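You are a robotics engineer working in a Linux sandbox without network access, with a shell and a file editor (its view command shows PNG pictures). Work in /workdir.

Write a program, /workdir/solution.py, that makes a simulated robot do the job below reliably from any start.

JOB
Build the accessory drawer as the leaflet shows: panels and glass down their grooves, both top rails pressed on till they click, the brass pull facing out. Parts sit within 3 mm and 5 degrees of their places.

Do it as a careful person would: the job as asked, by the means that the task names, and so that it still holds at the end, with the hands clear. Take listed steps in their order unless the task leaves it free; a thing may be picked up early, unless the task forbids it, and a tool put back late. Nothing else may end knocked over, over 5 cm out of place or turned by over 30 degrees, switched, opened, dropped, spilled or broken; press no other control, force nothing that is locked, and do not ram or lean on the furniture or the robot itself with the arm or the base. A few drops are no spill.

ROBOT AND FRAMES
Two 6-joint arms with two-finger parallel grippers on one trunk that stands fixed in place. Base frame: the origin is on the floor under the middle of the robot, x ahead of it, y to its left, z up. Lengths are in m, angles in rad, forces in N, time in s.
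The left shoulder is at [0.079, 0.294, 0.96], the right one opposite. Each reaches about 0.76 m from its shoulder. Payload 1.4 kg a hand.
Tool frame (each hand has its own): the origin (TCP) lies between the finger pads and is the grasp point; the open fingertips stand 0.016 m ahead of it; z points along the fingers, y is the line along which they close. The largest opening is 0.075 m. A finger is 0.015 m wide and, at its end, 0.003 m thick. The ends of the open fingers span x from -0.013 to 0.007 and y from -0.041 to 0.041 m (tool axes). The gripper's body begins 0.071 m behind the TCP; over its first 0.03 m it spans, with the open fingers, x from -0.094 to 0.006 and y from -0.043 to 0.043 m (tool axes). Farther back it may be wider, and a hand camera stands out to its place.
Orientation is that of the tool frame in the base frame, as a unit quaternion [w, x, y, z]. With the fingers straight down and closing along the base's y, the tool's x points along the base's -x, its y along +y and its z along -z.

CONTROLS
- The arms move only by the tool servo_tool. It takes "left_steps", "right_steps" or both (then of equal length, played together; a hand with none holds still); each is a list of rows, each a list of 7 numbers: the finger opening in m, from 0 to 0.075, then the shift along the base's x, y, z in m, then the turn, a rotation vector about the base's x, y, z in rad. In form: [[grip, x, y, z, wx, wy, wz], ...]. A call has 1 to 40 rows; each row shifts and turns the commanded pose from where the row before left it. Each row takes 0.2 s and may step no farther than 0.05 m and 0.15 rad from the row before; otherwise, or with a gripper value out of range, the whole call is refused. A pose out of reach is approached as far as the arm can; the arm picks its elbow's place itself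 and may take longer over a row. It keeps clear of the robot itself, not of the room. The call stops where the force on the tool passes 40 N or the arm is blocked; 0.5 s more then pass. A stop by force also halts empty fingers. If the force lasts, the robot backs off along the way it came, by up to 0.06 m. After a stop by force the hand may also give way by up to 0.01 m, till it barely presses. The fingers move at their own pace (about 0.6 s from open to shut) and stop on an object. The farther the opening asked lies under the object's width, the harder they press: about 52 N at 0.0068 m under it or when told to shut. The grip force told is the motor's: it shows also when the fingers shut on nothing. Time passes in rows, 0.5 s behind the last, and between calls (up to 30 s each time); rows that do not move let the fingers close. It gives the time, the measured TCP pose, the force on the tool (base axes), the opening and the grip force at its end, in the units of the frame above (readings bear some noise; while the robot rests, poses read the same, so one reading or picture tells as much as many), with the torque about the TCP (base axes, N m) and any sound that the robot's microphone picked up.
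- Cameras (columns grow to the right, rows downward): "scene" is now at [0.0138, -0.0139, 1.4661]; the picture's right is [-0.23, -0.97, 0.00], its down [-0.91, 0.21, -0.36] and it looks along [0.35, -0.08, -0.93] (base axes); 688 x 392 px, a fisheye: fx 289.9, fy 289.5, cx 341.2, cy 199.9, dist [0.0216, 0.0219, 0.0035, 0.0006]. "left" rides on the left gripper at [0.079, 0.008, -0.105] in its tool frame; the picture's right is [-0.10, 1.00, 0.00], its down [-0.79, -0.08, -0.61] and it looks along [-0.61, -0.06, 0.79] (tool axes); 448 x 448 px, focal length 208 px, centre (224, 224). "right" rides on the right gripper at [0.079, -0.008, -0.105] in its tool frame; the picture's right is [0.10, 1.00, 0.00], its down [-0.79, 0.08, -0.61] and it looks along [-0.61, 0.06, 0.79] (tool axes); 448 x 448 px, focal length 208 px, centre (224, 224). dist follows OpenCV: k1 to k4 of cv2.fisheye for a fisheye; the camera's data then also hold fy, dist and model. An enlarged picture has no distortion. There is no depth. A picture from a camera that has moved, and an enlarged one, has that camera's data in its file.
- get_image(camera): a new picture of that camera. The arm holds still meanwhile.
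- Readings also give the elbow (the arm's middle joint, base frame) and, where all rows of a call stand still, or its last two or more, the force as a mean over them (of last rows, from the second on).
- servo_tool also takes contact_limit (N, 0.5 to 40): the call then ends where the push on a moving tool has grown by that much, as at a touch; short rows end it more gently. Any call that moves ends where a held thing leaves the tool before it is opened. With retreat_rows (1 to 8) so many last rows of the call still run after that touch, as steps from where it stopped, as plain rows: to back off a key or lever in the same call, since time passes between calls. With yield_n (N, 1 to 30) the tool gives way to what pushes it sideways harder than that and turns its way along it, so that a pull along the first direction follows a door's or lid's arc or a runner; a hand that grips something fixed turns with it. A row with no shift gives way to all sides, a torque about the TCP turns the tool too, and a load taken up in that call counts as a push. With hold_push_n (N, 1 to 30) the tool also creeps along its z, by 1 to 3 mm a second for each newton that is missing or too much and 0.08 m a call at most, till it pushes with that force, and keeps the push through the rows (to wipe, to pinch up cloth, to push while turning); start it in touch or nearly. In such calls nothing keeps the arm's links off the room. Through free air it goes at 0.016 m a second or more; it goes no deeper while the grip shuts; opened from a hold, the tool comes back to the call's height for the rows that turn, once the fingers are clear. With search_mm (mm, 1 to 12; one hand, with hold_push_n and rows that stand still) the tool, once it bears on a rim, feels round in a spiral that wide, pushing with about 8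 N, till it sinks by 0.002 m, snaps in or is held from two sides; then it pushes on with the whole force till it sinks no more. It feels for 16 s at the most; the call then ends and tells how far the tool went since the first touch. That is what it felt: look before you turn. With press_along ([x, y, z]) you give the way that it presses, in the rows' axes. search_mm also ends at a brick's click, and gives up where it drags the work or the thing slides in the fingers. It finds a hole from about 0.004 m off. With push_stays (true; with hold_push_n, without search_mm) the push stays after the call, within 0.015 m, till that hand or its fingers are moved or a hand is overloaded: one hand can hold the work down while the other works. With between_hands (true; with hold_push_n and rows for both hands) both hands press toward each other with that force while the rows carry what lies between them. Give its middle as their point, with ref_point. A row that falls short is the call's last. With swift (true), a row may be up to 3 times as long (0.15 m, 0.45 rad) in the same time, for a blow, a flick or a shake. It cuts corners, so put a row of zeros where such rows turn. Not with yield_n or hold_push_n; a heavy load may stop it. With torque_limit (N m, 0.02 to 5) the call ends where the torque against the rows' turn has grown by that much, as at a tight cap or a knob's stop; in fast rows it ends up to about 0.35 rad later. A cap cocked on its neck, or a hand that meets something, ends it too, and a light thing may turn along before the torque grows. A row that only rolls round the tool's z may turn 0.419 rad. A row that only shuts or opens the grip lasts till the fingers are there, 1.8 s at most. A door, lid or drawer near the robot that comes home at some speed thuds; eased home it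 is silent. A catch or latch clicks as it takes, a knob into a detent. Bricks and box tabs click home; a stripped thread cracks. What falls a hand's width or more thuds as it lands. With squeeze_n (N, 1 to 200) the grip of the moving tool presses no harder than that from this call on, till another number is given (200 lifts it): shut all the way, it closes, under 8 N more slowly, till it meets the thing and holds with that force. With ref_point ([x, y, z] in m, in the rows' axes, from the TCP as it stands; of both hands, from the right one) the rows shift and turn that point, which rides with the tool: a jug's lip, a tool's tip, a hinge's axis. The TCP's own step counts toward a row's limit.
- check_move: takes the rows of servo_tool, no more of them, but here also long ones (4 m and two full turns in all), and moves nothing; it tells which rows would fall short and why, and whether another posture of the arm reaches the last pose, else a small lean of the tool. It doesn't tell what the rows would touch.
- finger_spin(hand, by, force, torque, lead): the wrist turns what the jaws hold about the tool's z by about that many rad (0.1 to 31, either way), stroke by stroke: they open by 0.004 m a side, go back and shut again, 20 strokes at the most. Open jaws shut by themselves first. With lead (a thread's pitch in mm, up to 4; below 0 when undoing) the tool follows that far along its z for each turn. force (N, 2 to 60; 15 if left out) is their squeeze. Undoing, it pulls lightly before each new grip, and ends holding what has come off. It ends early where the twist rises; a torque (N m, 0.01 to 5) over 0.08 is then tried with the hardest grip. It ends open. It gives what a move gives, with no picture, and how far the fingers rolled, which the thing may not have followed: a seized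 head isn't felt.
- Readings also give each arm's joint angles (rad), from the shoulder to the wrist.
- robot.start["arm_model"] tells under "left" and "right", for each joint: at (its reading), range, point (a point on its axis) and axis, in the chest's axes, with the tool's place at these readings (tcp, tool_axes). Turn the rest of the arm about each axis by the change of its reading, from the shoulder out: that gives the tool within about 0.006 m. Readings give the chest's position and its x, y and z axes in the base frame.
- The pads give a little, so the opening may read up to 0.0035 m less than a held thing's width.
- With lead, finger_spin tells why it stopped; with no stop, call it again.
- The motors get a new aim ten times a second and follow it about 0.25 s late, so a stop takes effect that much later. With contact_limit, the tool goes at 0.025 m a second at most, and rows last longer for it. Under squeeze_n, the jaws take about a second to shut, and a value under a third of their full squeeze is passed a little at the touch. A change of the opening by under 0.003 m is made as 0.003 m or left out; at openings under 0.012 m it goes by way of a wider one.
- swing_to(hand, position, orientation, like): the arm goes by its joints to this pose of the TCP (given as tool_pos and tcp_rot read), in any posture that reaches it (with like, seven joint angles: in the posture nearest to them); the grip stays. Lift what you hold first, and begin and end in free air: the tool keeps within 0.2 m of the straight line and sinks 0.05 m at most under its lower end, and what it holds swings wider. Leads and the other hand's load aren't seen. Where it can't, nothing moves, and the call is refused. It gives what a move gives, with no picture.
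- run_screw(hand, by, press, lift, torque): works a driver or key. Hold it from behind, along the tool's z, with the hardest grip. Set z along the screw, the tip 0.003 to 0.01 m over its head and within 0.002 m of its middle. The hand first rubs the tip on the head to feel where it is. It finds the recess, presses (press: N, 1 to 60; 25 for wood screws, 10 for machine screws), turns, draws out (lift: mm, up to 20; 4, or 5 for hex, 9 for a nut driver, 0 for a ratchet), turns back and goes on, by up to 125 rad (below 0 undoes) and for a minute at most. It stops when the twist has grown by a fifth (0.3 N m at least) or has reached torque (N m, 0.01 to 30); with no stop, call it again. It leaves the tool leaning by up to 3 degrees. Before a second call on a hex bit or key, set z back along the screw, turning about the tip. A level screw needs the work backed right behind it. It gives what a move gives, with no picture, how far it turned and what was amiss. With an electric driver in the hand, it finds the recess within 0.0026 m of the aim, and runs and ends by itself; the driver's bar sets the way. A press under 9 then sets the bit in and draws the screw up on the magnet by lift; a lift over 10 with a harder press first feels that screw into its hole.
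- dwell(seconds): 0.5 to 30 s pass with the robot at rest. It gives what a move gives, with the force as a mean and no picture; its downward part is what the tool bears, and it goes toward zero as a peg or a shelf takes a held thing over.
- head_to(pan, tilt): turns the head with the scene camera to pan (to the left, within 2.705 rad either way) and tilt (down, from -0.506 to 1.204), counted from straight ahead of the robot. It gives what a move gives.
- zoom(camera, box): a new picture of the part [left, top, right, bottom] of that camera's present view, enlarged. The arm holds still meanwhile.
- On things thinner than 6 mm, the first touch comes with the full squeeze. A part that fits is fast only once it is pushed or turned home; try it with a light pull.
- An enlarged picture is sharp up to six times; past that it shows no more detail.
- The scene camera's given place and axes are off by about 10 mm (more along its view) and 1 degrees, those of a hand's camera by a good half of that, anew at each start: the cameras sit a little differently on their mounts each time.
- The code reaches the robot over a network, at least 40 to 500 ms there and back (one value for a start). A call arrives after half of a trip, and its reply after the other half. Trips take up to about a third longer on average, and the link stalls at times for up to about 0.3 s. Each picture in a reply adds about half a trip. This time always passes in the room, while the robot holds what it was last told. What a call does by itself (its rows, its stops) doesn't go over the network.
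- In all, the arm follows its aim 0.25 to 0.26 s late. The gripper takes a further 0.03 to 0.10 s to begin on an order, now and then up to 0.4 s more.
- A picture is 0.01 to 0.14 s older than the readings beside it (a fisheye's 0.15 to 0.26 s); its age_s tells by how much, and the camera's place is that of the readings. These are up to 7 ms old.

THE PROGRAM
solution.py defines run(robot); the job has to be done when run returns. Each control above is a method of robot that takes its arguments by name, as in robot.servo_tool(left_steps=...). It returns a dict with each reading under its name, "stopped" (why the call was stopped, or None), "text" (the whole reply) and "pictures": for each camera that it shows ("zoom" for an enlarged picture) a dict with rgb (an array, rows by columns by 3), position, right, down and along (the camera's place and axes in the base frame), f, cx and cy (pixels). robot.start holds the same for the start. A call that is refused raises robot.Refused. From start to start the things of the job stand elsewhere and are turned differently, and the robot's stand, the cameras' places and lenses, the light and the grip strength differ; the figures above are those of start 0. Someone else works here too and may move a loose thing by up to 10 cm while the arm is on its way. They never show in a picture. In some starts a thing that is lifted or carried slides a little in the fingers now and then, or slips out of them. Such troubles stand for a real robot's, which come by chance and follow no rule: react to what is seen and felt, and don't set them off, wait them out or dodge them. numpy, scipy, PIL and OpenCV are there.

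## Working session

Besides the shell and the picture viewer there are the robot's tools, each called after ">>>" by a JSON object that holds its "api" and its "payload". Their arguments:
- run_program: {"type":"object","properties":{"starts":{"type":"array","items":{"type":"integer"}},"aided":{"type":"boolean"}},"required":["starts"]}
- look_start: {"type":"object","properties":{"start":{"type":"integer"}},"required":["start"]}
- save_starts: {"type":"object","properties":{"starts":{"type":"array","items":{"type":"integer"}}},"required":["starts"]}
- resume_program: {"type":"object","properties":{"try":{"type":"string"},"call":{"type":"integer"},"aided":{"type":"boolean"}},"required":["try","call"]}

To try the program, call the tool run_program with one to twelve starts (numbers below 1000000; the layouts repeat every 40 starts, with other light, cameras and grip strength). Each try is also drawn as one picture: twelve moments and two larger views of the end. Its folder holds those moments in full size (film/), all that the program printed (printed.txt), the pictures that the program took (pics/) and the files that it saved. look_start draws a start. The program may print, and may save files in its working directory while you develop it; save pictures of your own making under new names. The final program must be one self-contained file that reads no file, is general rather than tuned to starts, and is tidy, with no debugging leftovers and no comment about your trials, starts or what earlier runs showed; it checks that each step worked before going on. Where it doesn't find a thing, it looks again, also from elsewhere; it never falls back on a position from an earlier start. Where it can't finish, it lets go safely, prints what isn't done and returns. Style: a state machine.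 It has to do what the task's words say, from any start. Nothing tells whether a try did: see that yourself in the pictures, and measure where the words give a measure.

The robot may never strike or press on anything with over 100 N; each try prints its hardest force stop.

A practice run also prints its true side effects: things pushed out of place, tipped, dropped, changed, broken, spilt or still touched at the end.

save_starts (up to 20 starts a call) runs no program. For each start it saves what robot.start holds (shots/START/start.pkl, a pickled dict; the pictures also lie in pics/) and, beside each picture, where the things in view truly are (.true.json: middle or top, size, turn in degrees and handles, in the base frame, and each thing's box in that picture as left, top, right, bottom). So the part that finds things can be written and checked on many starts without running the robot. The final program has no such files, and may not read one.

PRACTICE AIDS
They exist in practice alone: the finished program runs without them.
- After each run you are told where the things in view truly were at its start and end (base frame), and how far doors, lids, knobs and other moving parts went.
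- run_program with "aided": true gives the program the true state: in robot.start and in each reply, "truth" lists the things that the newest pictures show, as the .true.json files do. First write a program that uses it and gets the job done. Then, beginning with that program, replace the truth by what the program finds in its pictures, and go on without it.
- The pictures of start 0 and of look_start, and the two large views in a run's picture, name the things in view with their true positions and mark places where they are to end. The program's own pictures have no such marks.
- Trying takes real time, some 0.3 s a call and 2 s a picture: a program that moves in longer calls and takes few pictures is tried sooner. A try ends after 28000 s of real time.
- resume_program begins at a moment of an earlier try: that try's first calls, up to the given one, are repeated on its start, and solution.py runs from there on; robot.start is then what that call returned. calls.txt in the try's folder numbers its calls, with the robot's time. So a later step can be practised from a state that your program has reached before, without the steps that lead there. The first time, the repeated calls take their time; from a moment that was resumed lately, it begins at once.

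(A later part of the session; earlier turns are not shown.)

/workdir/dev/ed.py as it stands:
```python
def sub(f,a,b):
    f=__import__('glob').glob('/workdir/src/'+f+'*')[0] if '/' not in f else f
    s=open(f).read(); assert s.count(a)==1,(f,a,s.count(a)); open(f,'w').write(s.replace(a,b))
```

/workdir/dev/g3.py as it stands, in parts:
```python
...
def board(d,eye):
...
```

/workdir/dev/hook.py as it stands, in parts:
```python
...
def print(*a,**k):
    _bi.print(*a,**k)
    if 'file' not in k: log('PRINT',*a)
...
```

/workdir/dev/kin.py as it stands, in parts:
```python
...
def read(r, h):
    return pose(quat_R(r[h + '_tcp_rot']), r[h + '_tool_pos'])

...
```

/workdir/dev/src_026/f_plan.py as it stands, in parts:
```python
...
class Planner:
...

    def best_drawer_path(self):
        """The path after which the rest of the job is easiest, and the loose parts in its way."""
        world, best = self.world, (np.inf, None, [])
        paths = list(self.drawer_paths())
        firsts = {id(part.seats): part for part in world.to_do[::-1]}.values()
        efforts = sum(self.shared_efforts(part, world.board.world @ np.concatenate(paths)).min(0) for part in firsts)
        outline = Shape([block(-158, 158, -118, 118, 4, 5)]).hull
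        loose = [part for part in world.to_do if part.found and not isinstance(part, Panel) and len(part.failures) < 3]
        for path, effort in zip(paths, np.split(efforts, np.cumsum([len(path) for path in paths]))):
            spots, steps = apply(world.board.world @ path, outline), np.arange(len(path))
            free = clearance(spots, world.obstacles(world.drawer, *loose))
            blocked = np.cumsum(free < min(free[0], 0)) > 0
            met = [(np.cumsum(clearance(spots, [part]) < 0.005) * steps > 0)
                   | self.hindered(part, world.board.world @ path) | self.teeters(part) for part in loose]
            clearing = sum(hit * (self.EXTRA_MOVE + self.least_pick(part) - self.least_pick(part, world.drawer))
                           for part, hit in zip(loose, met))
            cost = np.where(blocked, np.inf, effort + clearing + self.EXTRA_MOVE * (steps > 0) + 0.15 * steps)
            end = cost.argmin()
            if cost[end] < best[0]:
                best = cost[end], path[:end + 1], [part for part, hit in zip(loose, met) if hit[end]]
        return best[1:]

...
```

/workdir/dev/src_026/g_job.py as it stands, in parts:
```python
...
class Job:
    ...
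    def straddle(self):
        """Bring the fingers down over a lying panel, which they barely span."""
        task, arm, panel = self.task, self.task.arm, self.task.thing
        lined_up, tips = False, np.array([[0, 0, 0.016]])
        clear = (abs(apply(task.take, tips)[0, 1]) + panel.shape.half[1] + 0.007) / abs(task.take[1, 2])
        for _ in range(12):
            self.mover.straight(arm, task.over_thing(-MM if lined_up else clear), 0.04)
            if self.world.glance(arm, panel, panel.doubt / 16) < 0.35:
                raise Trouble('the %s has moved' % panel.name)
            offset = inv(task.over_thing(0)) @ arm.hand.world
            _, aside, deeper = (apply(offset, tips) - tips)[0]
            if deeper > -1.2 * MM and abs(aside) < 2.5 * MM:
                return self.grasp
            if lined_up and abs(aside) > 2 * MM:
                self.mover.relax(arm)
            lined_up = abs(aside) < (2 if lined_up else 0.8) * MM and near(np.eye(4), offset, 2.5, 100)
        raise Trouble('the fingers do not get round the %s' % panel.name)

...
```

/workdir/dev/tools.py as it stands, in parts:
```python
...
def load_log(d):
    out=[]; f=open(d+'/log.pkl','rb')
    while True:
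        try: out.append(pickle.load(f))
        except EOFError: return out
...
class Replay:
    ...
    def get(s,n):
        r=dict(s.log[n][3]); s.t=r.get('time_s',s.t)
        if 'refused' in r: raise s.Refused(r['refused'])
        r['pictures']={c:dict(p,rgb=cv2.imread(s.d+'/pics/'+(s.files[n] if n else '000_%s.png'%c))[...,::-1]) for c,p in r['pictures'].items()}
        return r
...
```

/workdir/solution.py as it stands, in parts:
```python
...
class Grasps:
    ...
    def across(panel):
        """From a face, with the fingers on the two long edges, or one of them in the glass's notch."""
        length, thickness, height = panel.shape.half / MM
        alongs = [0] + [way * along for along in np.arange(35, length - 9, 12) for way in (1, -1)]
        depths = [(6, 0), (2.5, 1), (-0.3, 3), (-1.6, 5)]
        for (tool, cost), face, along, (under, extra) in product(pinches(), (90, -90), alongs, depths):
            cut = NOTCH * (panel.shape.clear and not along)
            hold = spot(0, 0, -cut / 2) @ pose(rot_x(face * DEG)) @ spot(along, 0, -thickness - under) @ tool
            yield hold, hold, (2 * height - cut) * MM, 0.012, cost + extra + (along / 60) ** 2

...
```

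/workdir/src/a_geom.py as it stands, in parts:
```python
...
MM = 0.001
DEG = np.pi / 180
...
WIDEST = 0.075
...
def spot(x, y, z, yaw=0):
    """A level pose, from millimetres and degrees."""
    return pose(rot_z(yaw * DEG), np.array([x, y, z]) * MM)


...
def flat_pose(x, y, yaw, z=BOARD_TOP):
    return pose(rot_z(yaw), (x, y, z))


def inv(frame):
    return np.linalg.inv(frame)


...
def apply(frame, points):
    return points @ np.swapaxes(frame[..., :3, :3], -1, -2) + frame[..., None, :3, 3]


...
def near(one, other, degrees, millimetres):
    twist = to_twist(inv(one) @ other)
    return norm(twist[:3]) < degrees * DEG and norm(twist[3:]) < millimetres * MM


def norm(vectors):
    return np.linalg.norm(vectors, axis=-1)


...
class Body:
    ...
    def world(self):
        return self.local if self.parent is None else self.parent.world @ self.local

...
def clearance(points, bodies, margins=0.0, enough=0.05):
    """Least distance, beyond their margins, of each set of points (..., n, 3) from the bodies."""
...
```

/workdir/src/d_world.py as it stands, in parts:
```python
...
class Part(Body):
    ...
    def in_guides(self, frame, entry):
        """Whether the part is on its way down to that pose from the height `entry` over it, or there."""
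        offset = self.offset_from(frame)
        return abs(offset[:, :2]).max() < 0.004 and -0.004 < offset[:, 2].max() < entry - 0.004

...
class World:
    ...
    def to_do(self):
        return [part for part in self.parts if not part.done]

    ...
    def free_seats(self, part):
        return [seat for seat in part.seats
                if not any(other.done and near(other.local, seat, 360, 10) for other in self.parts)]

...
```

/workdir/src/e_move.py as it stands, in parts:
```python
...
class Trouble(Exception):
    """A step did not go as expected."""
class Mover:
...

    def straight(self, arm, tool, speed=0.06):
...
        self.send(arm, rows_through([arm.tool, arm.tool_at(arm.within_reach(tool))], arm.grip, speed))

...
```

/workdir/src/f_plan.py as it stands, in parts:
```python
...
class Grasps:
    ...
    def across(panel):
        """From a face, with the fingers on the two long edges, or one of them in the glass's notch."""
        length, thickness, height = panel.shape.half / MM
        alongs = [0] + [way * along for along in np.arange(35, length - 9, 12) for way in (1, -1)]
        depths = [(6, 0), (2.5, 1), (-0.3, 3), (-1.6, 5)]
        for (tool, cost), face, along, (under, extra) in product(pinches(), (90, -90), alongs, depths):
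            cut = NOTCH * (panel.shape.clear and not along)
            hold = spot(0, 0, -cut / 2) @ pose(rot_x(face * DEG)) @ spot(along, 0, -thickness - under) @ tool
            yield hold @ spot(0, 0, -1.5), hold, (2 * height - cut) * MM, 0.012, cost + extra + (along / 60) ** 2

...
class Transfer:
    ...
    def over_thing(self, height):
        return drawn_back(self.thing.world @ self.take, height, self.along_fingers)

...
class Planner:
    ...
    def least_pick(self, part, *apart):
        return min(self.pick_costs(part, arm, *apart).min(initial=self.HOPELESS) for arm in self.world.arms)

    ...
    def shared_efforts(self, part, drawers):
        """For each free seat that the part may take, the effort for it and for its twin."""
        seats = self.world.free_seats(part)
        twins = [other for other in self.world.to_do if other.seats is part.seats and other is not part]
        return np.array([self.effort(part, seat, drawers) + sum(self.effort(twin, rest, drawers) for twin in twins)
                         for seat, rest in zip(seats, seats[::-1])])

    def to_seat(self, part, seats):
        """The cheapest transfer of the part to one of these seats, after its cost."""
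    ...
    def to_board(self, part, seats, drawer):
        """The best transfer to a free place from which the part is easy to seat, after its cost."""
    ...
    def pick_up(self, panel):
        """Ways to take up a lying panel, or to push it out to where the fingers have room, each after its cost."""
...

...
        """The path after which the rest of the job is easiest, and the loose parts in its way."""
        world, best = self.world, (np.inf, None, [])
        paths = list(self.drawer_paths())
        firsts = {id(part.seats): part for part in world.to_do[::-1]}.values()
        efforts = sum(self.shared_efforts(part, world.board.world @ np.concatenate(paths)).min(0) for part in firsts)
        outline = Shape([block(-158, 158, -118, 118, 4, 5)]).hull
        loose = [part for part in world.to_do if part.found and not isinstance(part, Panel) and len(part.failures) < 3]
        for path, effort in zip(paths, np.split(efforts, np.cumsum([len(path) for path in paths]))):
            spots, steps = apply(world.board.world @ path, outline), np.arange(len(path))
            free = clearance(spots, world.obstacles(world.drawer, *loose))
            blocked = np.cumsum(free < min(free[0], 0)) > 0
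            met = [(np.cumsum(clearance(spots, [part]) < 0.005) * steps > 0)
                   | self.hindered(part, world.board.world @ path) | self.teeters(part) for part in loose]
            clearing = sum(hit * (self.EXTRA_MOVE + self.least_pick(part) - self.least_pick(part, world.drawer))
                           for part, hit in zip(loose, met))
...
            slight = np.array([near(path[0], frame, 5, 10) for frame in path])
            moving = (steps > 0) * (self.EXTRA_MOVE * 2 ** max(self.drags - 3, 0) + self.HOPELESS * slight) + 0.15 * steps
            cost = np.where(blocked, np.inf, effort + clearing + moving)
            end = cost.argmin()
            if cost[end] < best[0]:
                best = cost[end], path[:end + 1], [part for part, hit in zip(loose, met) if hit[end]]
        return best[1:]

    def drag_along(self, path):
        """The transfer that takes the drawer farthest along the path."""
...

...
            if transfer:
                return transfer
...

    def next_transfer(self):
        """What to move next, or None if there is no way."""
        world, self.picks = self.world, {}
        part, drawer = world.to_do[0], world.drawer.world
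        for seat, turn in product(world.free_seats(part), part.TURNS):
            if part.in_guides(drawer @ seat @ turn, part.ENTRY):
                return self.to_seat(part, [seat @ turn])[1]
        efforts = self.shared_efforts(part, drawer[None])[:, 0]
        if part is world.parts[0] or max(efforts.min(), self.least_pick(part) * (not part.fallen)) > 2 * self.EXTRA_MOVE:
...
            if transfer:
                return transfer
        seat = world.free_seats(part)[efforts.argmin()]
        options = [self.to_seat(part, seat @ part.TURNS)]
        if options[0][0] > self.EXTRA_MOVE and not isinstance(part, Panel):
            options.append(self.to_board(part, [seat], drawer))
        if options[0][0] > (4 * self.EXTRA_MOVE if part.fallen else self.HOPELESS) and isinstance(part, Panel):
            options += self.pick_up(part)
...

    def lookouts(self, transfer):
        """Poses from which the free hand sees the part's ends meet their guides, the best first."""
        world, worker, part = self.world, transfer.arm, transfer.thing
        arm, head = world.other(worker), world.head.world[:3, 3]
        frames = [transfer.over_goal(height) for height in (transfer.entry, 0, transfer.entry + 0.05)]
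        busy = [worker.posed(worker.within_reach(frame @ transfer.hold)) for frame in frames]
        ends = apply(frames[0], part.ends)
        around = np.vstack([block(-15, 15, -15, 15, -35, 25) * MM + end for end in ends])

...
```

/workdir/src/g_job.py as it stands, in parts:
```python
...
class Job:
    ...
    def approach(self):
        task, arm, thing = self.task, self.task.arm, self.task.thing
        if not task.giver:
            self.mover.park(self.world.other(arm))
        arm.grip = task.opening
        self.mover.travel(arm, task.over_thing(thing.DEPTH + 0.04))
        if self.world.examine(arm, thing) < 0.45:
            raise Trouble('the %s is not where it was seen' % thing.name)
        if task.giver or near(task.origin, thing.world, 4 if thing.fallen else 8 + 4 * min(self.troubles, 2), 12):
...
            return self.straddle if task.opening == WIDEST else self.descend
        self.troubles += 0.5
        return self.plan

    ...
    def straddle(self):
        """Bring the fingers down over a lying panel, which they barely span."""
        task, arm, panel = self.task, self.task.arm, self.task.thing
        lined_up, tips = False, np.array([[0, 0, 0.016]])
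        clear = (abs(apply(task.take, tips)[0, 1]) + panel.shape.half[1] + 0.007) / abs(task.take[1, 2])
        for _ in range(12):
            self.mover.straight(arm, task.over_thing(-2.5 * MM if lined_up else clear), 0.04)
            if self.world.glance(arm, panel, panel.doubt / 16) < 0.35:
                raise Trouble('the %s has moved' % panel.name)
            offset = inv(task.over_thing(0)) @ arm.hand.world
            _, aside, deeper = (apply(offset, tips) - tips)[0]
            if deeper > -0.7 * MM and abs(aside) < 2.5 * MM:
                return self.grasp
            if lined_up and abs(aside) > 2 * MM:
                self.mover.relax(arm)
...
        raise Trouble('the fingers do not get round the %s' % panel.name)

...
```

```bash
cd /workdir && export OMP_NUM_THREADS=1; python3 - <<'EOF'
exec(open('dev/ed.py').read())
sub('e_','''    def straight(self, arm, tool, speed=0.06):
''','''    def straight(self, arm, tool, speed=0.06):
        if (arm.tool - arm.aim)[2, 3] > 0.035 and tool[2, 3] < arm.hand.world[2, 3]:
            raise Trouble('the %s hand is held up' % arm.name)
''')
sub('f_','''            yield hold, hold, (2 * height - cut) * MM''','''            yield hold @ spot(0, 0, -1.5), hold, (2 * height - cut) * MM''')
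sub('g_','''            return self.straddle if task.opening == WIDEST else self.descend
''','''            self.mover.straight(arm, task.over_thing(thing.DEPTH + 0.04))
            return self.straddle if task.opening == WIDEST else self.descend
''')
sub('g_','task.over_thing(-MM if lined_up else clear)','task.over_thing(-2.5 * MM if lined_up else clear)')
sub('g_','if deeper > -1.2 * MM and','if deeper > -0.7 * MM and')
sub('g_','''            lined_up = abs(aside) < (2 if lined_up else 0.8) * MM and near(np.eye(4), offset, 2.5, 100)
''','''            lined_up = abs(aside) < (2 if lined_up else 0.8) * MM and offset[1, 1] > np.cos(3 * DEG)
''')
s=open('src/f_plan.py').read()
a=s.index('    def next_transfer(self):'); b=s.index('    def lookouts(')
s=s[:a]+'''    def make_room(self, *hemmed_in):
        """A transfer after which the drawer stands better or can be moved, or None."""
        path, in_the_way = self.best_drawer_path(hemmed_in)
        for part in in_the_way:
            transfer = self.to_board(part, part.seats, self.world.board.world @ path[-1])[1]
            if transfer:
                return transfer
        self.drags += len(path) > 1
        return self.drag_along(path) if len(path) > 1 else None

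    def next_transfer(self):
        """What to move next, or None if there is no way."""
        world, self.picks = self.world, {}
        part, drawer = world.to_do[0], world.drawer.world
        for seat, turn in product(world.free_seats(part), part.TURNS):
            if part.in_guides(drawer @ seat @ turn, part.ENTRY):
                return self.to_seat(part, [seat @ turn])[1]
        efforts = self.shared_efforts(part, drawer[None])[:, 0]
        if part is world.parts[0] or max(efforts.min(), self.least_pick(part) * (not part.fallen)) > 2 * self.EXTRA_MOVE:
            transfer = self.make_room()
            if transfer:
                return transfer
        seat = world.free_seats(part)[efforts.argmin()]
        options = [self.to_seat(part, seat @ part.TURNS)]
        if options[0][0] > self.EXTRA_MOVE and not isinstance(part, Panel):
            options.append(self.to_board(part, [seat], drawer))
        if options[0][0] > (4 * self.EXTRA_MOVE if part.fallen else self.HOPELESS) and isinstance(part, Panel):
            options += self.pick_up(part)
        return min(options, key=lambda option: option[0])[1] or self.make_room(part)

'''+s[b:]
open('src/f_plan.py','w').write(s)
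sub('f_','def best_drawer_path(self):','def best_drawer_path(self, hemmed_in):')
sub('f_','''            slight = np.array(''','''            clearing += 600 * (0.1 - clearance(spots, hemmed_in, 0, 0.1))
            slight = np.array(''')
EOF
timeout 560 python3 dev/recov.py 027 026_start60 024_start66 2>&1 | tail -80; dev/mk
```

```text
== 024_start66_89.pkl first side panel fallen True (-244.4 27.7 26.0 | y-90.0 p0.1 r72.1)
  Push first side panel left take (-111.3 9.1 0.0 | y-21.0 p0.0 r90.0) base Body  6.5s
    pushed by [0.00 0.00 -0.00 deg 95.0 0.0 0.0 mm]
  Transfer first side panel right take (42.8 8.4 -0.0 | y14.0 p-0.0 r90.0) base None  5.1s
    handovers 30 0.3s
    give (326.7 -59.0 959.0 | y152.2 p-28.6 r125.0) panel (360.0 -80.0 940.0 | y140.0 p-20.0 r40.0) taker left (303.1 -32.3 967.0 | y-152.2 p46.0 r-119.5) base None
    handovers 30 0.4s
    give (313.6 -41.1 990.8 | y87.5 p35.9 r142.5) panel (360.0 -80.0 940.0 | y140.0 p-40.0 r-40.0) taker right (359.2 -97.8 952.9 | y140.0 p-40.0 r140.0) base drawer
== 026_start60_279.pkl glass pane fallen True (178.9 -9.0 30.0 | y87.2 p-0.3 r-35.0)
  Transfer glass pane right take (76.7 0.0 22.2 | y180.0 p7.0 r180.0) base None  4.5s
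    handovers 30 0.4s
    give (461.3 -155.3 924.2 | y113.7 p-16.4 r122.0) panel (440.0 -80.0 940.0 | y-60.0 p20.0 r60.0) taker left (384.1 16.8 980.7 | y41.2 p28.0 r112.8) base None
    handovers 30 0.3s
    give (354.3 -8.1 980.7 | y61.2 p28.0 r112.8) panel (440.0 -80.0 940.0 | y-40.0 p20.0 r60.0) taker right (430.6 -97.0 950.3 | y140.0 p-20.0 r120.0) base drawer
== 027_start26_264.pkl glass pane fallen True (261.3 -7.3 12.2 | y91.0 p-0.2 r72.2)
  Transfer glass pane right take (-32.9 17.7 0.0 | y173.0 p0.0 r-90.0) base None  4.7s
    handovers 30 0.6s
    give (377.3 -110.8 950.4 | y-45.4 p-4.5 r-129.8) panel (360.0 -80.0 940.0 | y140.0 p0.0 r40.0) taker left (330.7 -36.0 957.7 | y153.9 p15.9 r-138.1) base drawer
```

>>> {"api": "run_program", "payload": {"starts": [67,68,69,70,71,72,73,74,75,76,77,78], "aided": true}}

```text
start 67: the program ran to its end; ended at 638 s after 489 calls; force stops 0; side effects: none; picture: runs/028_start67/film.png
truly, at the start (base frame, m): drawer floor middle [0.518, -0.14, 0.796], turned -166.0 degrees; side panel middle [0.555, 0.125, 0.784], turned -90.0 degrees; side panel middle [0.555, 0.19, 0.784], turned -90.0 degrees; back panel middle [0.525, -0.37, 0.784], turned 0.0 degrees; glass pane middle [0.525, -0.305, 0.784], turned 0.0 degrees; brass pull middle [0.411, 0.125, 0.756], turned -118.0 degrees; top rail middle [0.617, 0.293, 0.76], turned 130.0 degrees; top rail middle [0.479, -0.475, 0.759], turned -88.0 degrees
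truly, at the end (base frame, m): drawer floor middle [0.475, -0.091, 0.796], turned -130.0 degrees; side panel middle [0.565, 0.014, 0.8], turned -130.0 degrees; back panel middle [0.551, -0.155, 0.8], turned 50.0 degrees; glass pane middle [0.398, -0.028, 0.8], turned 50.0 degrees; brass pull middle [0.393, -0.023, 0.824], turned -130.0 degrees; top rail middle [0.564, 0.015, 0.842], turned 50.0 degrees; top rail middle [0.385, -0.198, 0.842], turned -130.0 degrees
The drawer is built.

start 68: the program ran to its end; ended at 667 s after 478 calls; force stops 0; side effects: none; picture: runs/028_start68/film.png
truly, at the start (base frame, m): drawer floor middle [0.485, -0.07, 0.796], turned -90.0 degrees; side panel middle [0.458, 0.183, 0.784], turned -89.0 degrees; side panel middle [0.458, 0.248, 0.784], turned -89.0 degrees; back panel middle [0.434, -0.312, 0.784], turned 1.0 degrees; glass pane middle [0.433, -0.247, 0.784], turned 1.0 degrees; brass pull middle [0.273, -0.081, 0.756], turned -82.0 degrees; top rail middle [0.469, 0.357, 0.754], turned 128.0 degrees; top rail middle [0.42, -0.368, 0.762], turned -83.0 degrees; grey work board middle [0.431, -0.032, 0.752], turned -89.0 degrees
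truly, at the end (base frame, m): drawer floor middle [0.448, -0.016, 0.796], turned -106.0 degrees; side panel middle [0.412, -0.151, 0.8], turned -106.0 degrees; side panel middle [0.486, 0.118, 0.8], turned -106.0 degrees; back panel middle [0.544, -0.042, 0.8], turned 75.0 degrees; glass pane middle [0.353, 0.011, 0.8], turned 75.0 degrees; brass pull middle [0.346, 0.013, 0.824], turned -105.0 degrees; top rail middle [0.485, 0.118, 0.842], turned 74.0 degrees; top rail middle [0.411, -0.15, 0.842], turned -105.0 degrees
The drawer is built.

start 69: the program ran to its end; ended at 691 s after 498 calls; force stops 0; side effects: none; picture: runs/028_start69/film.png
truly, at the start (base frame, m): drawer floor middle [0.474, -0.106, 0.796], turned -85.0 degrees; side panel middle [0.513, 0.08, 0.784], turned -90.0 degrees; side panel middle [0.513, 0.145, 0.784], turned -90.0 degrees; back panel middle [0.478, -0.415, 0.784], turned 0.0 degrees; glass pane middle [0.479, -0.35, 0.784], turned 0.0 degrees; brass pull middle [0.355, 0.165, 0.756], turned 116.0 degrees; top rail middle [0.527, 0.27, 0.754], turned -89.0 degrees; top rail middle [0.466, -0.531, 0.754], turned 81.0 degrees; grey work board middle [0.481, -0.135, 0.752], turned -90.0 degrees
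truly, at the end (base frame, m): drawer floor middle [0.432, -0.134, 0.796], turned 161.0 degrees; side panel middle [0.564, -0.18, 0.8], turned -19.0 degrees; side panel middle [0.302, -0.087, 0.8], turned 161.0 degrees; back panel middle [0.4, -0.227, 0.8], turned -19.0 degrees; glass pane middle [0.465, -0.04, 0.8], turned -19.0 degrees; brass pull middle [0.468, -0.033, 0.824], turned 161.0 degrees; top rail middle [0.301, -0.088, 0.842], turned 161.0 degrees; top rail middle [0.564, -0.179, 0.842], turned 161.0 degrees
The drawer is built.

start 70: the program ran to its end; ended at 632 s after 501 calls; force stops 0; side effects: none; picture: runs/028_start70/film.png
truly, at the start (base frame, m): drawer floor middle [0.37, -0.1, 0.796], turned -90.0 degrees; side panel middle [0.4, 0.115, 0.784], turned -90.0 degrees; side panel middle [0.4, 0.18, 0.784], turned -90.0 degrees; back panel middle [0.37, -0.38, 0.784], turned 0.0 degrees; glass pane middle [0.37, -0.315, 0.784], turned 0.0 degrees; brass pull middle [0.206, 0.231, 0.756], turned -101.0 degrees; top rail middle [0.421, 0.318, 0.754], turned 101.0 degrees; top rail middle [0.389, -0.463, 0.76], turned -69.0 degrees; grey work board middle [0.37, -0.1, 0.752], turned -90.0 degrees; white lounge t-shirt middle [0.688, -0.182, 0.784], its own corners (two of the hem, then the upper outer ends) [[0.782, -0.174, 0.743], [0.678, -0.2, 0.742], [0.769, -0.053, 0.752], [0.757, -0.242, 0.741]], the middle of its top edge [0.578, -0.15, 0.745], 12% lying open; olive lounge shorts middle [0.699, 0.135, 0.77], its own corners (two of the hem, then the upper outer ends) [[0.748, 0.126, 0.741], [0.744, 0.237, 0.741], [0.627, 0.26, 0.744], [0.602, 0.118, 0.743]], the middle of its top edge [0.676, 0.216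, 0.741], 19% lying open
truly, at the end (base frame, m): drawer floor middle [0.37, -0.1, 0.796], turned -90.0 degrees; side panel middle [0.371, -0.239, 0.8], turned -90.0 degrees; back panel middle [0.469, -0.099, 0.8], turned 90.0 degrees; glass pane middle [0.271, -0.099, 0.8], turned 90.0 degrees; brass pull middle [0.264, -0.099, 0.824], turned -90.0 degrees; top rail middle [0.37, 0.039, 0.842], turned 90.0 degrees; top rail middle [0.37, -0.239, 0.842], turned -90.0 degrees
The drawer is built.

start 71: the program ran to its end; ended at 705 s after 537 calls; force stops 0; side effects: none; picture: runs/028_start71/film.png
truly, at the start (base frame, m): drawer floor middle [0.537, -0.079, 0.796], turned -89.0 degrees; side panel middle [0.565, 0.136, 0.784], turned -89.0 degrees; side panel middle [0.564, 0.201, 0.784], turned -89.0 degrees; back panel middle [0.54, -0.359, 0.784], turned 1.0 degrees; glass pane middle [0.54, -0.294, 0.784], turned 1.0 degrees; brass pull middle [0.417, 0.17, 0.756], turned -93.0 degrees; top rail middle [0.528, 0.304, 0.759], turned 84.0 degrees; top rail middle [0.492, -0.503, 0.754], turned -74.0 degrees; grey work board middle [0.537, -0.079, 0.752], turned -89.0 degrees
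truly, at the end (base frame, m): drawer floor middle [0.489, -0.074, 0.796], turned -119.0 degrees; side panel middle [0.423, -0.197, 0.8], turned -119.0 degrees; side panel middle [0.555, 0.048, 0.8], turned -119.0 degrees; back panel middle [0.577, -0.121, 0.8], turned 61.0 degrees; glass pane middle [0.402, -0.027, 0.8], turned 61.0 degrees; brass pull middle [0.396, -0.024, 0.824], turned -119.0 degrees; top rail middle [0.556, 0.048, 0.842], turned 61.0 degrees; top rail middle [0.422, -0.196, 0.842], turned -119.0 degrees
descend: the second top rail has moved
The drawer is built.

start 72: the program ran to its end; ended at 722 s after 565 calls; force stops 0; side effects: none; picture: runs/028_start72/film.png
truly, at the start (base frame, m): drawer floor middle [0.565, 0.099, 0.796], turned 180.0 degrees; side panel middle [0.554, 0.237, 0.784], turned -89.0 degrees; side panel middle [0.553, 0.302, 0.784], turned -89.0 degrees; back panel middle [0.532, -0.258, 0.784], turned 1.0 degrees; glass pane middle [0.531, -0.193, 0.784], turned 1.0 degrees; brass pull middle [0.354, 0.346, 0.756], turned -18.0 degrees; top rail middle [0.561, 0.424, 0.758], turned 60.0 degrees; top rail middle [0.497, -0.328, 0.762], turned 92.0 degrees
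truly, at the end (base frame, m): drawer floor middle [0.478, 0.02, 0.796], turned -132.0 degrees; side panel middle [0.386, -0.084, 0.8], turned -132.0 degrees; side panel middle [0.571, 0.123, 0.8], turned -132.0 degrees; back panel middle [0.553, -0.046, 0.8], turned 48.0 degrees; glass pane middle [0.404, 0.086, 0.8], turned 48.0 degrees; brass pull middle [0.399, 0.09, 0.824], turned -132.0 degrees; top rail middle [0.571, 0.124, 0.842], turned 48.0 degrees; top rail middle [0.385, -0.083, 0.842], turned 48.0 degrees
The drawer is built.

start 73: the program ran to its end; ended at 789 s after 553 calls; force stops 0; side effects: none; picture: runs/028_start73/film.png
truly, at the start (base frame, m): drawer floor middle [0.475, -0.072, 0.796], turned -89.0 degrees; side panel middle [0.501, 0.143, 0.784], turned -89.0 degrees; side panel middle [0.5, 0.208, 0.784], turned -89.0 degrees; back panel middle [0.48, -0.352, 0.784], turned 1.0 degrees; glass pane middle [0.479, -0.287, 0.784], turned 1.0 degrees; brass pull middle [0.327, 0.061, 0.756], turned 125.0 degrees; top rail middle [0.536, 0.32, 0.754], turned -111.0 degrees; top rail middle [0.482, -0.518, 0.755], turned 35.0 degrees; grey work board middle [0.475, -0.072, 0.752], turned -89.0 degrees
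truly, at the end (base frame, m): drawer floor middle [0.426, -0.074, 0.796], turned -132.0 degrees; side panel middle [0.333, -0.178, 0.8], turned -131.0 degrees; side panel middle [0.519, 0.029, 0.8], turned -132.0 degrees; back panel middle [0.501, -0.14, 0.8], turned 48.0 degrees; glass pane middle [0.352, -0.009, 0.8], turned 48.0 degrees; brass pull middle [0.346, -0.005, 0.824], turned -132.0 degrees; top rail middle [0.519, 0.029, 0.842], turned -131.0 degrees; top rail middle [0.334, -0.178, 0.842], turned 48.0 degrees
The drawer is built.

start 74: the program ran to its end; ended at 889 s after 659 calls; force stops 0; side effects: none; picture: runs/028_start74/film.png
truly, at the start (base frame, m): drawer floor middle [0.422, -0.106, 0.796], turned -165.0 degrees; side panel middle [0.452, 0.07, 0.784], turned -89.0 degrees; side panel middle [0.451, 0.135, 0.784], turned -89.0 degrees; back panel middle [0.43, -0.426, 0.784], turned 1.0 degrees; glass pane middle [0.429, -0.361, 0.784], turned 1.0 degrees; brass pull middle [0.312, 0.142, 0.756], turned -178.0 degrees; top rail middle [0.495, 0.225, 0.761], turned 90.0 degrees; top rail middle [0.353, -0.514, 0.761], turned 76.0 degrees; grey work board middle [0.426, -0.146, 0.752], turned -89.0 degrees; white lounge t-shirt middle [0.738, -0.233, 0.784], its own corners (two of the hem, then the upper outer ends) [[0.832, -0.225, 0.743], [0.728, -0.251, 0.742], [0.819, -0.104, 0.752], [0.807, -0.292, 0.741]], the middle of its top edge [0.628, -0.201, 0.745], 12% lying open
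truly, at the end (base frame, m): drawer floor middle [0.373, -0.149, 0.796], turned 170.0 degrees; side panel middle [0.509, -0.173, 0.8], turned -10.0 degrees; side panel middle [0.236, -0.126, 0.8], turned 170.0 degrees; back panel middle [0.354, -0.247, 0.8], turned -10.0 degrees; glass pane middle [0.389, -0.052, 0.8], turned -10.0 degrees; brass pull middle [0.391, -0.045, 0.824], turned 170.0 degrees; top rail middle [0.236, -0.125, 0.842], turned -10.0 degrees; top rail middle [0.51, -0.174, 0.842], turned 170.0 degrees
lower: the left hand is held up
lower: the left hand is held up
regain: the second side panel does not show in the hand
regain: the second side panel does not show in the hand
regain: the second side panel does not show in the hand
The drawer is built.

start 75: the program ran to its end; ended at 843 s after 497 calls; force stops 0; side effects: none; picture: runs/028_start75/film.png
truly, at the start (base frame, m): drawer floor middle [0.519, 0.052, 0.796], turned -86.0 degrees; side panel middle [0.55, 0.24, 0.784], turned -90.0 degrees; side panel middle [0.55, 0.305, 0.784], turned -90.0 degrees; back panel middle [0.516, -0.255, 0.784], turned 0.0 degrees; glass pane middle [0.517, -0.19, 0.784], turned 0.0 degrees; brass pull middle [0.352, 0.088, 0.756], turned 162.0 degrees; top rail middle [0.609, 0.417, 0.754], turned -116.0 degrees; top rail middle [0.473, -0.418, 0.754], turned 114.0 degrees; grey work board middle [0.518, 0.025, 0.752], turned -90.0 degrees
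truly, at the end (base frame, m): drawer floor middle [0.519, 0.023, 0.796], turned -129.0 degrees; side panel middle [0.432, -0.086, 0.8], turned -129.0 degrees; side panel middle [0.606, 0.132, 0.8], turned -129.0 degrees; back panel middle [0.597, -0.039, 0.8], turned 51.0 degrees; glass pane middle [0.442, 0.085, 0.8], turned 52.0 degrees; brass pull middle [0.436, 0.089, 0.824], turned -128.0 degrees; top rail middle [0.606, 0.131, 0.842], turned -129.0 degrees; top rail middle [0.433, -0.086, 0.842], turned 51.0 degrees
The drawer is built.

start 76: the program ran to its end; ended at 835 s after 536 calls; force stops 0; side effects: none; picture: runs/028_start76/film.png
truly, at the start (base frame, m): drawer floor middle [0.477, -0.025, 0.796], turned 168.0 degrees; side panel middle [0.515, 0.159, 0.784], turned -92.0 degrees; side panel middle [0.518, 0.224, 0.784], turned -92.0 degrees; back panel middle [0.47, -0.335, 0.784], turned -2.0 degrees; glass pane middle [0.472, -0.27, 0.784], turned -2.0 degrees; brass pull middle [0.311, 0.187, 0.755], turned -122.0 degrees; top rail middle [0.502, 0.392, 0.755], turned -144.0 degrees; top rail middle [0.504, -0.458, 0.759], turned -51.0 degrees; grey work board middle [0.479, -0.055, 0.752], turned -92.0 degrees
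truly, at the end (base frame, m): drawer floor middle [0.427, -0.056, 0.796], turned -126.0 degrees; side panel middle [0.509, 0.057, 0.8], turned -126.0 degrees; back panel middle [0.507, -0.113, 0.8], turned 54.0 degrees; glass pane middle [0.346, 0.002, 0.8], turned 54.0 degrees; brass pull middle [0.34, 0.006, 0.824], turned -126.0 degrees; top rail middle [0.508, 0.057, 0.842], turned -126.0 degrees; top rail middle [0.346, -0.169, 0.842], turned -126.0 degrees
The drawer is built.

start 77: the program ran to its end; ended at 672 s after 561 calls; force stops 0; side effects: none; picture: runs/028_start77/film.png
truly, at the start (base frame, m): drawer floor middle [0.569, -0.041, 0.796], turned 92.0 degrees; side panel middle [0.553, 0.197, 0.784], turned -89.0 degrees; side panel middle [0.553, 0.262, 0.784], turned -89.0 degrees; back panel middle [0.528, -0.298, 0.784], turned 1.0 degrees; glass pane middle [0.528, -0.233, 0.784], turned 1.0 degrees; brass pull middle [0.454, 0.388, 0.756], turned 117.0 degrees; top rail middle [0.522, 0.337, 0.762], turned -89.0 degrees; top rail middle [0.475, -0.396, 0.762], turned -81.0 degrees; grey work board middle [0.526, -0.018, 0.752], turned -89.0 degrees
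truly, at the end (base frame, m): drawer floor middle [0.475, -0.021, 0.796], turned -130.0 degrees; side panel middle [0.386, -0.128, 0.8], turned -130.0 degrees; side panel middle [0.565, 0.086, 0.8], turned -130.0 degrees; back panel middle [0.551, -0.084, 0.8], turned 50.0 degrees; glass pane middle [0.4, 0.044, 0.8], turned 50.0 degrees; brass pull middle [0.395, 0.049, 0.824], turned -130.0 degrees; top rail middle [0.565, 0.085, 0.842], turned -130.0 degrees; top rail middle [0.386, -0.127, 0.842], turned -130.0 degrees
The drawer is built.

start 78: the program ran to its end; ended at 907 s after 535 calls; force stops 0; side effects: none; picture: runs/028_start78/film.png
truly, at the start (base frame, m): drawer floor middle [0.403, -0.041, 0.796], turned 9.0 degrees; side panel middle [0.408, 0.125, 0.784], turned -89.0 degrees; side panel middle [0.408, 0.19, 0.784], turned -89.0 degrees; back panel middle [0.383, -0.37, 0.784], turned 1.0 degrees; glass pane middle [0.383, -0.305, 0.784], turned 1.0 degrees; brass pull middle [0.26, 0.261, 0.756], turned 98.0 degrees; top rail middle [0.402, 0.368, 0.746], turned -89.0 degrees; grey work board middle [0.381, -0.09, 0.752], turned -89.0 degrees; white lounge t-shirt middle [0.688, -0.183, 0.784], its own corners (two of the hem, then the upper outer ends) [[0.782, -0.175, 0.743], [0.678, -0.201, 0.742], [0.769, -0.054, 0.752], [0.757, -0.242, 0.741]], the middle of its top edge [0.578, -0.151, 0.745], 12% lying open
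truly, at the end (base frame, m): drawer floor middle [0.356, -0.09, 0.796], turned -99.0 degrees; side panel middle [0.333, -0.227, 0.8], turned -100.0 degrees; side panel middle [0.379, 0.047, 0.8], turned -100.0 degrees; back panel middle [0.454, -0.105, 0.8], turned 80.0 degrees; glass pane middle [0.257, -0.074, 0.8], turned 81.0 degrees; brass pull middle [0.251, -0.073, 0.824], turned -99.0 degrees; top rail middle [0.379, 0.048, 0.842], turned -100.0 degrees; top rail middle [0.333, -0.227, 0.842], turned 80.0 degrees
The drawer is built.
```

```bash
cd /workdir && export OMP_NUM_THREADS=1; cat > dev/verify.py <<'EOF'
# true end poses against the seats, from the truth in the log (aided runs)
exec(open('/workdir/dev/tools.py').read())
SEATS={'back panel':[(0,99,800,0,180)],'side panel':[(139,0,800,0,180),(-139,0,800,0,180)],'glass pane':[(0,-99,800,0,180)],'top rail':[(139,0,842,0,180),(-139,0,842,0,180)],'brass pull':[(0,-105.9,824,0,360)]}
for d in sorted(glob.glob('/workdir/runs/'+sys.argv[1]+'*')):
    T={}
    for e in load_log(d):
        t=e[3].get('truth',[]); t=t['things'] if isinstance(t,dict) else t
        G={}
        for x in t:
            if 'size' in x: G.setdefault(x['name'],[]).append(x)
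        for k,v in G.items():
            if k not in SEATS or len(v)>=len(SEATS[k]): T[k]=v
    D=T['drawer floor'][0]; F=inv(flat_pose(*D['centre'][:2],D['yaw']*DEG,0)); o=[]
    for k,S in SEATS.items():
        for x in T[k]:
            p=apply(F,np.array([x['centre']]))[0]/MM
            o.append('%s %.1f/%d/%d'%(k[:2],min(norm(p-s[:3]) for s in S),abs((x['yaw']-D['yaw']+S[0][4]/2)%S[0][4]-S[0][4]/2),x.get('tilt',0)))
    print(os.path.basename(d),' '.join(o))
EOF
python3 dev/verify.py 028; awk '/TASK second side/{f=1} f' runs/028_start74/dbg.txt | grep -v "best " | cut -c1-160 | head -90
```

```text
028_start67 ba 0.4/0/0 si 0.8/0/0 si 1.6/0/0 gl 1.3/0/0 to 0.6/0/0 to 0.8/0/0 br 0.9/0/4
028_start68 ba 1.5/1/0 si 2.7/0/0 si 0.5/0/0 gl 0.3/1/1 to 1.4/0/0 to 1.4/1/0 br 0.3/1/4
028_start69 ba 0.6/0/0 si 0.9/0/0 si 2.3/0/0 gl 0.9/0/0 to 0.9/0/0 to 0.6/0/0 br 1.8/0/3
028_start70 ba 1.0/0/0 si 1.0/0/0 si 0.0/0/0 gl 1.0/0/1 to 0.0/0/0 to 0.0/0/0 br 1.0/0/4
028_start71 ba 1.7/0/0 si 2.0/0/0 si 1.5/0/0 gl 1.1/0/0 to 0.6/0/0 to 0.6/0/0 br 1.4/0/3
028_start72 ba 1.4/0/0 si 1.2/0/0 si 0.3/0/0 gl 0.5/0/0 to 0.7/0/0 to 0.3/0/0 br 0.9/0/3
028_start73 ba 1.4/0/0 si 0.7/1/0 si 0.3/0/0 gl 1.3/0/0 to 0.3/1/0 to 1.2/0/0 br 2.3/0/4
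028_start74 ba 1.9/0/0 si 0.9/0/0 si 1.1/0/0 gl 1.3/0/0 to 0.2/0/0 to 0.9/0/0 br 0.5/0/3
028_start75 ba 1.1/0/0 si 1.1/0/0 si 1.1/0/0 gl 0.3/1/0 to 0.5/0/0 to 1.8/0/0 br 1.0/1/3
028_start76 ba 1.2/0/0 si 0.9/0/0 si 0.6/0/0 gl 0.9/0/0 to 0.9/0/0 to 0.9/0/0 br 1.3/0/3
028_start77 ba 0.7/0/0 si 0.6/0/0 si 0.8/0/0 gl 1.6/0/0 to 0.8/0/0 to 0.6/0/0 br 2.2/0/3
028_start78 ba 0.5/1/0 si 1.3/1/0 si 1.3/1/0 gl 1.3/0/0 to 1.4/1/0 to 1.3/1/0 br 0.6/0/3
TASK second side panel left to drawer floor take (-3.9 0.0 23.0 | y180.0 p14.0 r180.0) goal (139.0 0.0 51.6 | y90.0 p0.0 r0.0) ()
180 246s APPROACH
   182 obs l[-1.9 -0.7 3.0|-11.6 -17.7 1.7] M 80 T 97 d[1.0 0.0 0.2|-1.1 1.5 0.0]
183 258s DESCEND
   185 obs l[-1.9 -0.6 3.2|-11.6 -18.2 1.7] M 82 T 79 d[-0.5 0.0 -0.2|0.7 -0.6 0.0]
   187 obs l[-1.8 -0.6 3.3|-11.9 -18.4 2.0] M 82 T 82 d[-0.2 0.0 -0.0|0.1 0.0 0.0]
187 263s GRASP
   grip 0.0073
188 265s LIFT
   191 obs l[-2.0 -0.6 3.2|-11.5 -18.8 2.1] M 86/81 T 93/90 d[0.1 -0.1 0.0|0.3 -0.4 -0.6]
191 267s CARRY
   194 obsn l[-1.4 2.2 3.0|-9.8 16.0 5.6] M 64/88 T 42/97 d[0.6 0.2 -0.1|-0.4 0.2 -0.3]
194 276s WATCH
   lookout (257.0 -330.5 904.0 | y-175.9 p11.1 r134.9)
   197 obs r[2.5 -1.9 -3.5|0.1 -19.8 -12.0] M 79
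197 286s ALIGN
   200 obs r[2.4 -2.0 -3.6|0.4 -19.7 -12.0] M 83/91/84 T 86/89/85 d[-0.3 0.1 0.0|-5.8 0.7 -0.8]
      OFF [ -7.5   5.9 101.7  -7.5   7.4  98.1] roll -0.0 lead [ 0. -0. -0.] inhand [0.3 0.2 -0.0|-6.9 0.5 -4.6]
   204 obs r[2.6 -1.9 -3.6|0.4 -19.6 -12.1] M 85/90/84 T 84/86/83 d[0.1 0.0 0.0|-0.2 0.5 -0.2]
      OFF [-0.9  1.7 83.2 -0.9  1.2 82.5] roll -0.2 lead [-1. -1. -2.] inhand [0.4 0.2 0.0|-7.1 1.1 -4.7]
   208 obs r[2.6 -1.9 -3.6|0.2 -19.5 -12.2] M 84/85/84 T 88/85/82 d[0.0 0.0 -0.0|-0.1 0.0 0.0]
      OFF [-0.4  0.4 76.4 -0.4 -0.3 76.8] roll 0.0 lead [-2. -1. -2.] inhand [0.4 0.2 -0.0|-7.2 1.1 -4.7]
208 292s ENTER
   212 obs r[2.6 -1.9 -3.6|0.2 -19.5 -12.3] M 87/84/84 T 90/83/82 d[-0.1 0.0 -0.1|0.1 -0.0 -0.1]
      OFF [ 1.3  0.4 67.5  1.3 -0.2 69.3] roll 0.2 lead [-1.  0. -7.] inhand [0.3 0.3 -0.1|-7.1 1.1 -4.8]
   216 obs r[2.6 -1.9 -3.6|0.2 -19.5 -12.3] M 87/89/80 T 88/85/82 d[0.2 -0.0 0.0|-0.0 -0.4 0.4]
      OFF [ 1.4  0.6 65.8  1.4 -0.1 68.9] roll 0.5 lead [ -2.  -0. -11.] inhand [0.5 0.2 -0.0|-7.1 0.6 -4.4]
218 303s ALIGN
   221 obs r[2.6 -1.8 -3.6|0.2 -19.5 -12.3] M 84/88/85 T 87/87/87 d[-0.2 0.2 -0.1|-0.0 -0.3 -0.8]
      OFF [ 0.3  0.7 79.4  0.3 -1.1 81.9] roll 0.3 lead [-0. -1.  0.] inhand [0.4 0.4 -0.1|-7.2 0.4 -5.2]
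   225 obs r[2.6 -1.8 -3.6|0.2 -19.5 -12.3] M 81/86/85 T 84/84/82 d[0.1 -0.0 -0.1|0.0 -0.3 -0.1]
      OFF [ 0.5  1.7 80.4  0.5  0.7 82.4] roll 0.3 lead [-1.  0. -5.] inhand [0.5 0.4 -0.2|-7.1 0.1 -5.4]
   229 obs r[2.6 -1.8 -3.6|0.2 -19.4 -12.3] M 85/90/84 T 88/84/83 d[0.0 -0.0 0.1|0.0 0.6 0.1]
      OFF [-1.4  0.3 77.6 -1.4  0.7 77.1] roll 0.1 lead [-1. -0. -5.] inhand [0.5 0.4 -0.0|-7.1 0.7 -5.3]
229 308s ENTER
   233 obs r[2.6 -1.8 -3.6|0.1 -19.4 -12.3] M 84/85/84 T 89/81/79 d[0.0 -0.1 -0.0|-0.0 0.4 0.2]
      OFF [-0.   0.8 67.8 -0.1  1.2 68.7] roll 0.3 lead [ -1.   1. -10.] inhand [0.5 0.3 -0.1|-7.1 1.2 -5.0]
   237 obs r[2.6 -1.8 -3.6|0.1 -19.4 -12.3] M 84/87/84 T 90/83/79 d[-0.0 -0.0 0.1|0.0 0.0 0.1]
      OFF [ 0.4  0.9 67.3  0.4  1.2 68.8] roll 0.3 lead [ -1.   1. -15.] inhand [0.5 0.3 -0.0|-7.1 1.2 -5.0]
239 318s ALIGN
   242 obs r[2.6 -1.8 -3.7|0.2 -19.4 -12.3] M 84/87/83 T 86/83/82 d[0.0 0.1 -0.0|-0.0 -0.6 -0.5]
      OFF [-1.2  1.6 79.9 -1.2  0.6 80.5] roll 0.2 lead [-1. -1.  0.] inhand [0.5 0.3 -0.0|-7.1 0.6 -5.4]
   246 obs r[2.6 -1.8 -3.7|0.2 -19.4 -12.3] M 84/85/83 T 87/83/82 d[-0.0 0.0 -0.0|-0.0 0.5 -0.1]
      OFF [-0.4  0.3 78.9 -0.4  0.5 79.7] roll 0.1 lead [-1. -0. -3.] inhand [0.5 0.3 -0.1|-7.1 1.1 -5.5]
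   250 obs r[2.6 -1.8 -3.7|0.2 -19.5 -12.3] M 87/85/81 T 88/86/82 d[-0.1 -0.0 0.2|-0.1 0.1 0.4]
      OFF [-2.4 -0.8 76.  -2.4 -0.5 75.6] roll 0.0 lead [-2. -1. -1.] inhand [0.4 0.3 0.1|-7.3 1.1 -5.1]
250 323s ENTER
   254 obs r[2.6 -1.8 -3.6|0.2 -19.5 -12.3] M 88/85/84 T 89/82/79 d[0.2 0.0 -0.2|0.2 0.2 -0.0]
      OFF [-1.7 -0.6 67.7 -1.7 -0.3 68.2] roll 0.1 lead [-2. -1. -6.] inhand [0.6 0.3 -0.1|-7.1 1.3 -5.2]
   258 obs r[2.6 -1.8 -3.6|0.2 -19.5 -12.4] M 89/87/83 T 90/84/80 d[0.0 -0.1 -0.0|0.1 0.4 0.3]
      OFF [-1.8 -0.5 66.6 -1.8 -0.3 67.8] roll 0.3 lead [ -1.  -1. -10.] inhand [0.6 0.2 -0.1|-7.1 1.7 -4.8]
258 328s LOWER
   262 obsW r[2.5 -1.8 -3.6|-0.4 -19.2 -10.8] M 86/92/84 T 69/76/81 d[0.7 -6.6 0.1|-0.8 -0.5 0.3]
      OFF [ 4.2 -0.  32.9  2.8  0.  55.1] roll 0.7 lead [ -2. -10. -57.] inhand [0.4 -6.4 -0.1|2.5 2.8 -4.6]
PRINT lower: the left hand is held up
262 333s RECOVER
   grip 0.0073
263 336s REGAIN
   271 obsn l[-1.6 2.2 2.9|-8.9 15.4 6.8] M 57/85 T 21/88 d[-0.3 -1.5 1.3|0.9 -1.0 -2.5]
271 345s CARRY
   274 obsn l[-1.6 2.1 3.1|-9.8 15.5 4.1] M 60/86 T 22/85 d[0.0 -0.4 0.2|0.2 -0.1 -0.6]
274 352s WATCH
   lookout (257.4 -331.4 904.0 | y-175.9 p11.1 r134.9)
   277 obs r[2.5 -2.0 -3.6|-0.1 -19.6 -11.6] M 81
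277 362s ALIGN
   280 obs r[2.5 -1.9 -3.6|0.1 -19.7 -11.6] M 87/76/85 T 42/89/87 d[-0.1 -0.5 -1.4|-4.4 -1.0 1.7]
      OFF [ -0.4   0.7 107.8  -0.5  -3.4 113.3] roll -0.0 lead [ 0.  0. -0.] inhand [0.1 -8.8 -0.1|-0.7 0.6 -6.5]
   284 obs r[2.5 -1.9 -3.5|0.1 -19.6 -11.7] M 89/78/85 T 45/83/79 d[0.3 -0.2 0.1|-0.2 0.3 0.2]
      OFF [-0.1  0.4 81.  -0.1 -0.7 82. ] roll 0.0 lead [ 1. -0. -0.] inhand [0.4 -9.0 0.1|-0.9 0.9 -6.3]
   288 obs r[2.5 -1.9 -3.5|0.1 -19.6 -11.7] M 91/80/83 T 53/79/75 d[0.0 -0.2 0.1|-0.2 0.7 0.3]
      OFF [-0.2  1.  77.2 -0.2  1.5 76.8] roll 0.4 lead [ 0. -0. -1.] inhand [0.4 -9.2 0.1|-1.1 1.6 -6.1]
   292 obs r[2.5 -1.9 -3.5|0.1 -19.6 -11.8] M 91/79/83 T 57/82/76 d[0.0 -0.2 -0.0|-0.2 -0.1 0.2]
      OFF [-0.1  0.8 76.5 -0.1  1.3 76.5] roll 0.3 lead [-0.  0. -0.] inhand [0.4 -9.4 0.1|-1.3 1.5 -5.9]
   296 obs r[2.5 -1.9 -3.5|0.1 -19.6 -11.8] M 91/80/84 T 62/86/79 d[0.0 -0.2 -0.2|-0.1 0.1 0.1]
      OFF [-0.3 -1.1 75.9 -0.3 -0.7 76.9] roll -0.2 lead [ 0. -0. -0.] inhand [0.4 -9.6 -0.0|-1.5 1.6 -5.8]
296 373s ENTER
   300 obs r[2.5 -1.9 -3.5|0.1 -19.7 -11.9] M 91/77/82 T 77/82/78 d[0.1 -0.6 0.0|-0.1 -0.1 0.3]
      OFF [-0.2 -1.4 63.9 -0.2 -1.  66.4] roll -0.3 lead [ 0. -0. -2.] inhand [0.5 -10.2 -0.0|-1.6 1.5 -5.6]
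300 376s LOWER
   304 obsW r[2.5 -1.9 -3.6|-0.1 -19.4 -10.7] M 92/86/86 T 33/73/80 d[1.0 -6.7 0.0|3.6 -0.1 -2.5]
      OFF [ 9.1  0.5 20.2  7.5  0.5 44.5] roll 1.0 lead [ -0.  -7. -40.] inhand [1.1 -16.9 0.1|9.8 2.8 -6.2]
PRINT lower: the left hand is held up
304 381s RECOVER
   grip 0.0073
305 384s REGAIN
   313 obsn l[-1.8 2.2 3.1|-10.6 16.1 4.0] M 68/80 T 23/21 d[0.3 -0.0 0.5|0.2 -0.4 0.3]
PRINT regain: the second side panel does not show in the hand
313 393s RECOVER
   grip 0.0073
314 400s REGAIN
```

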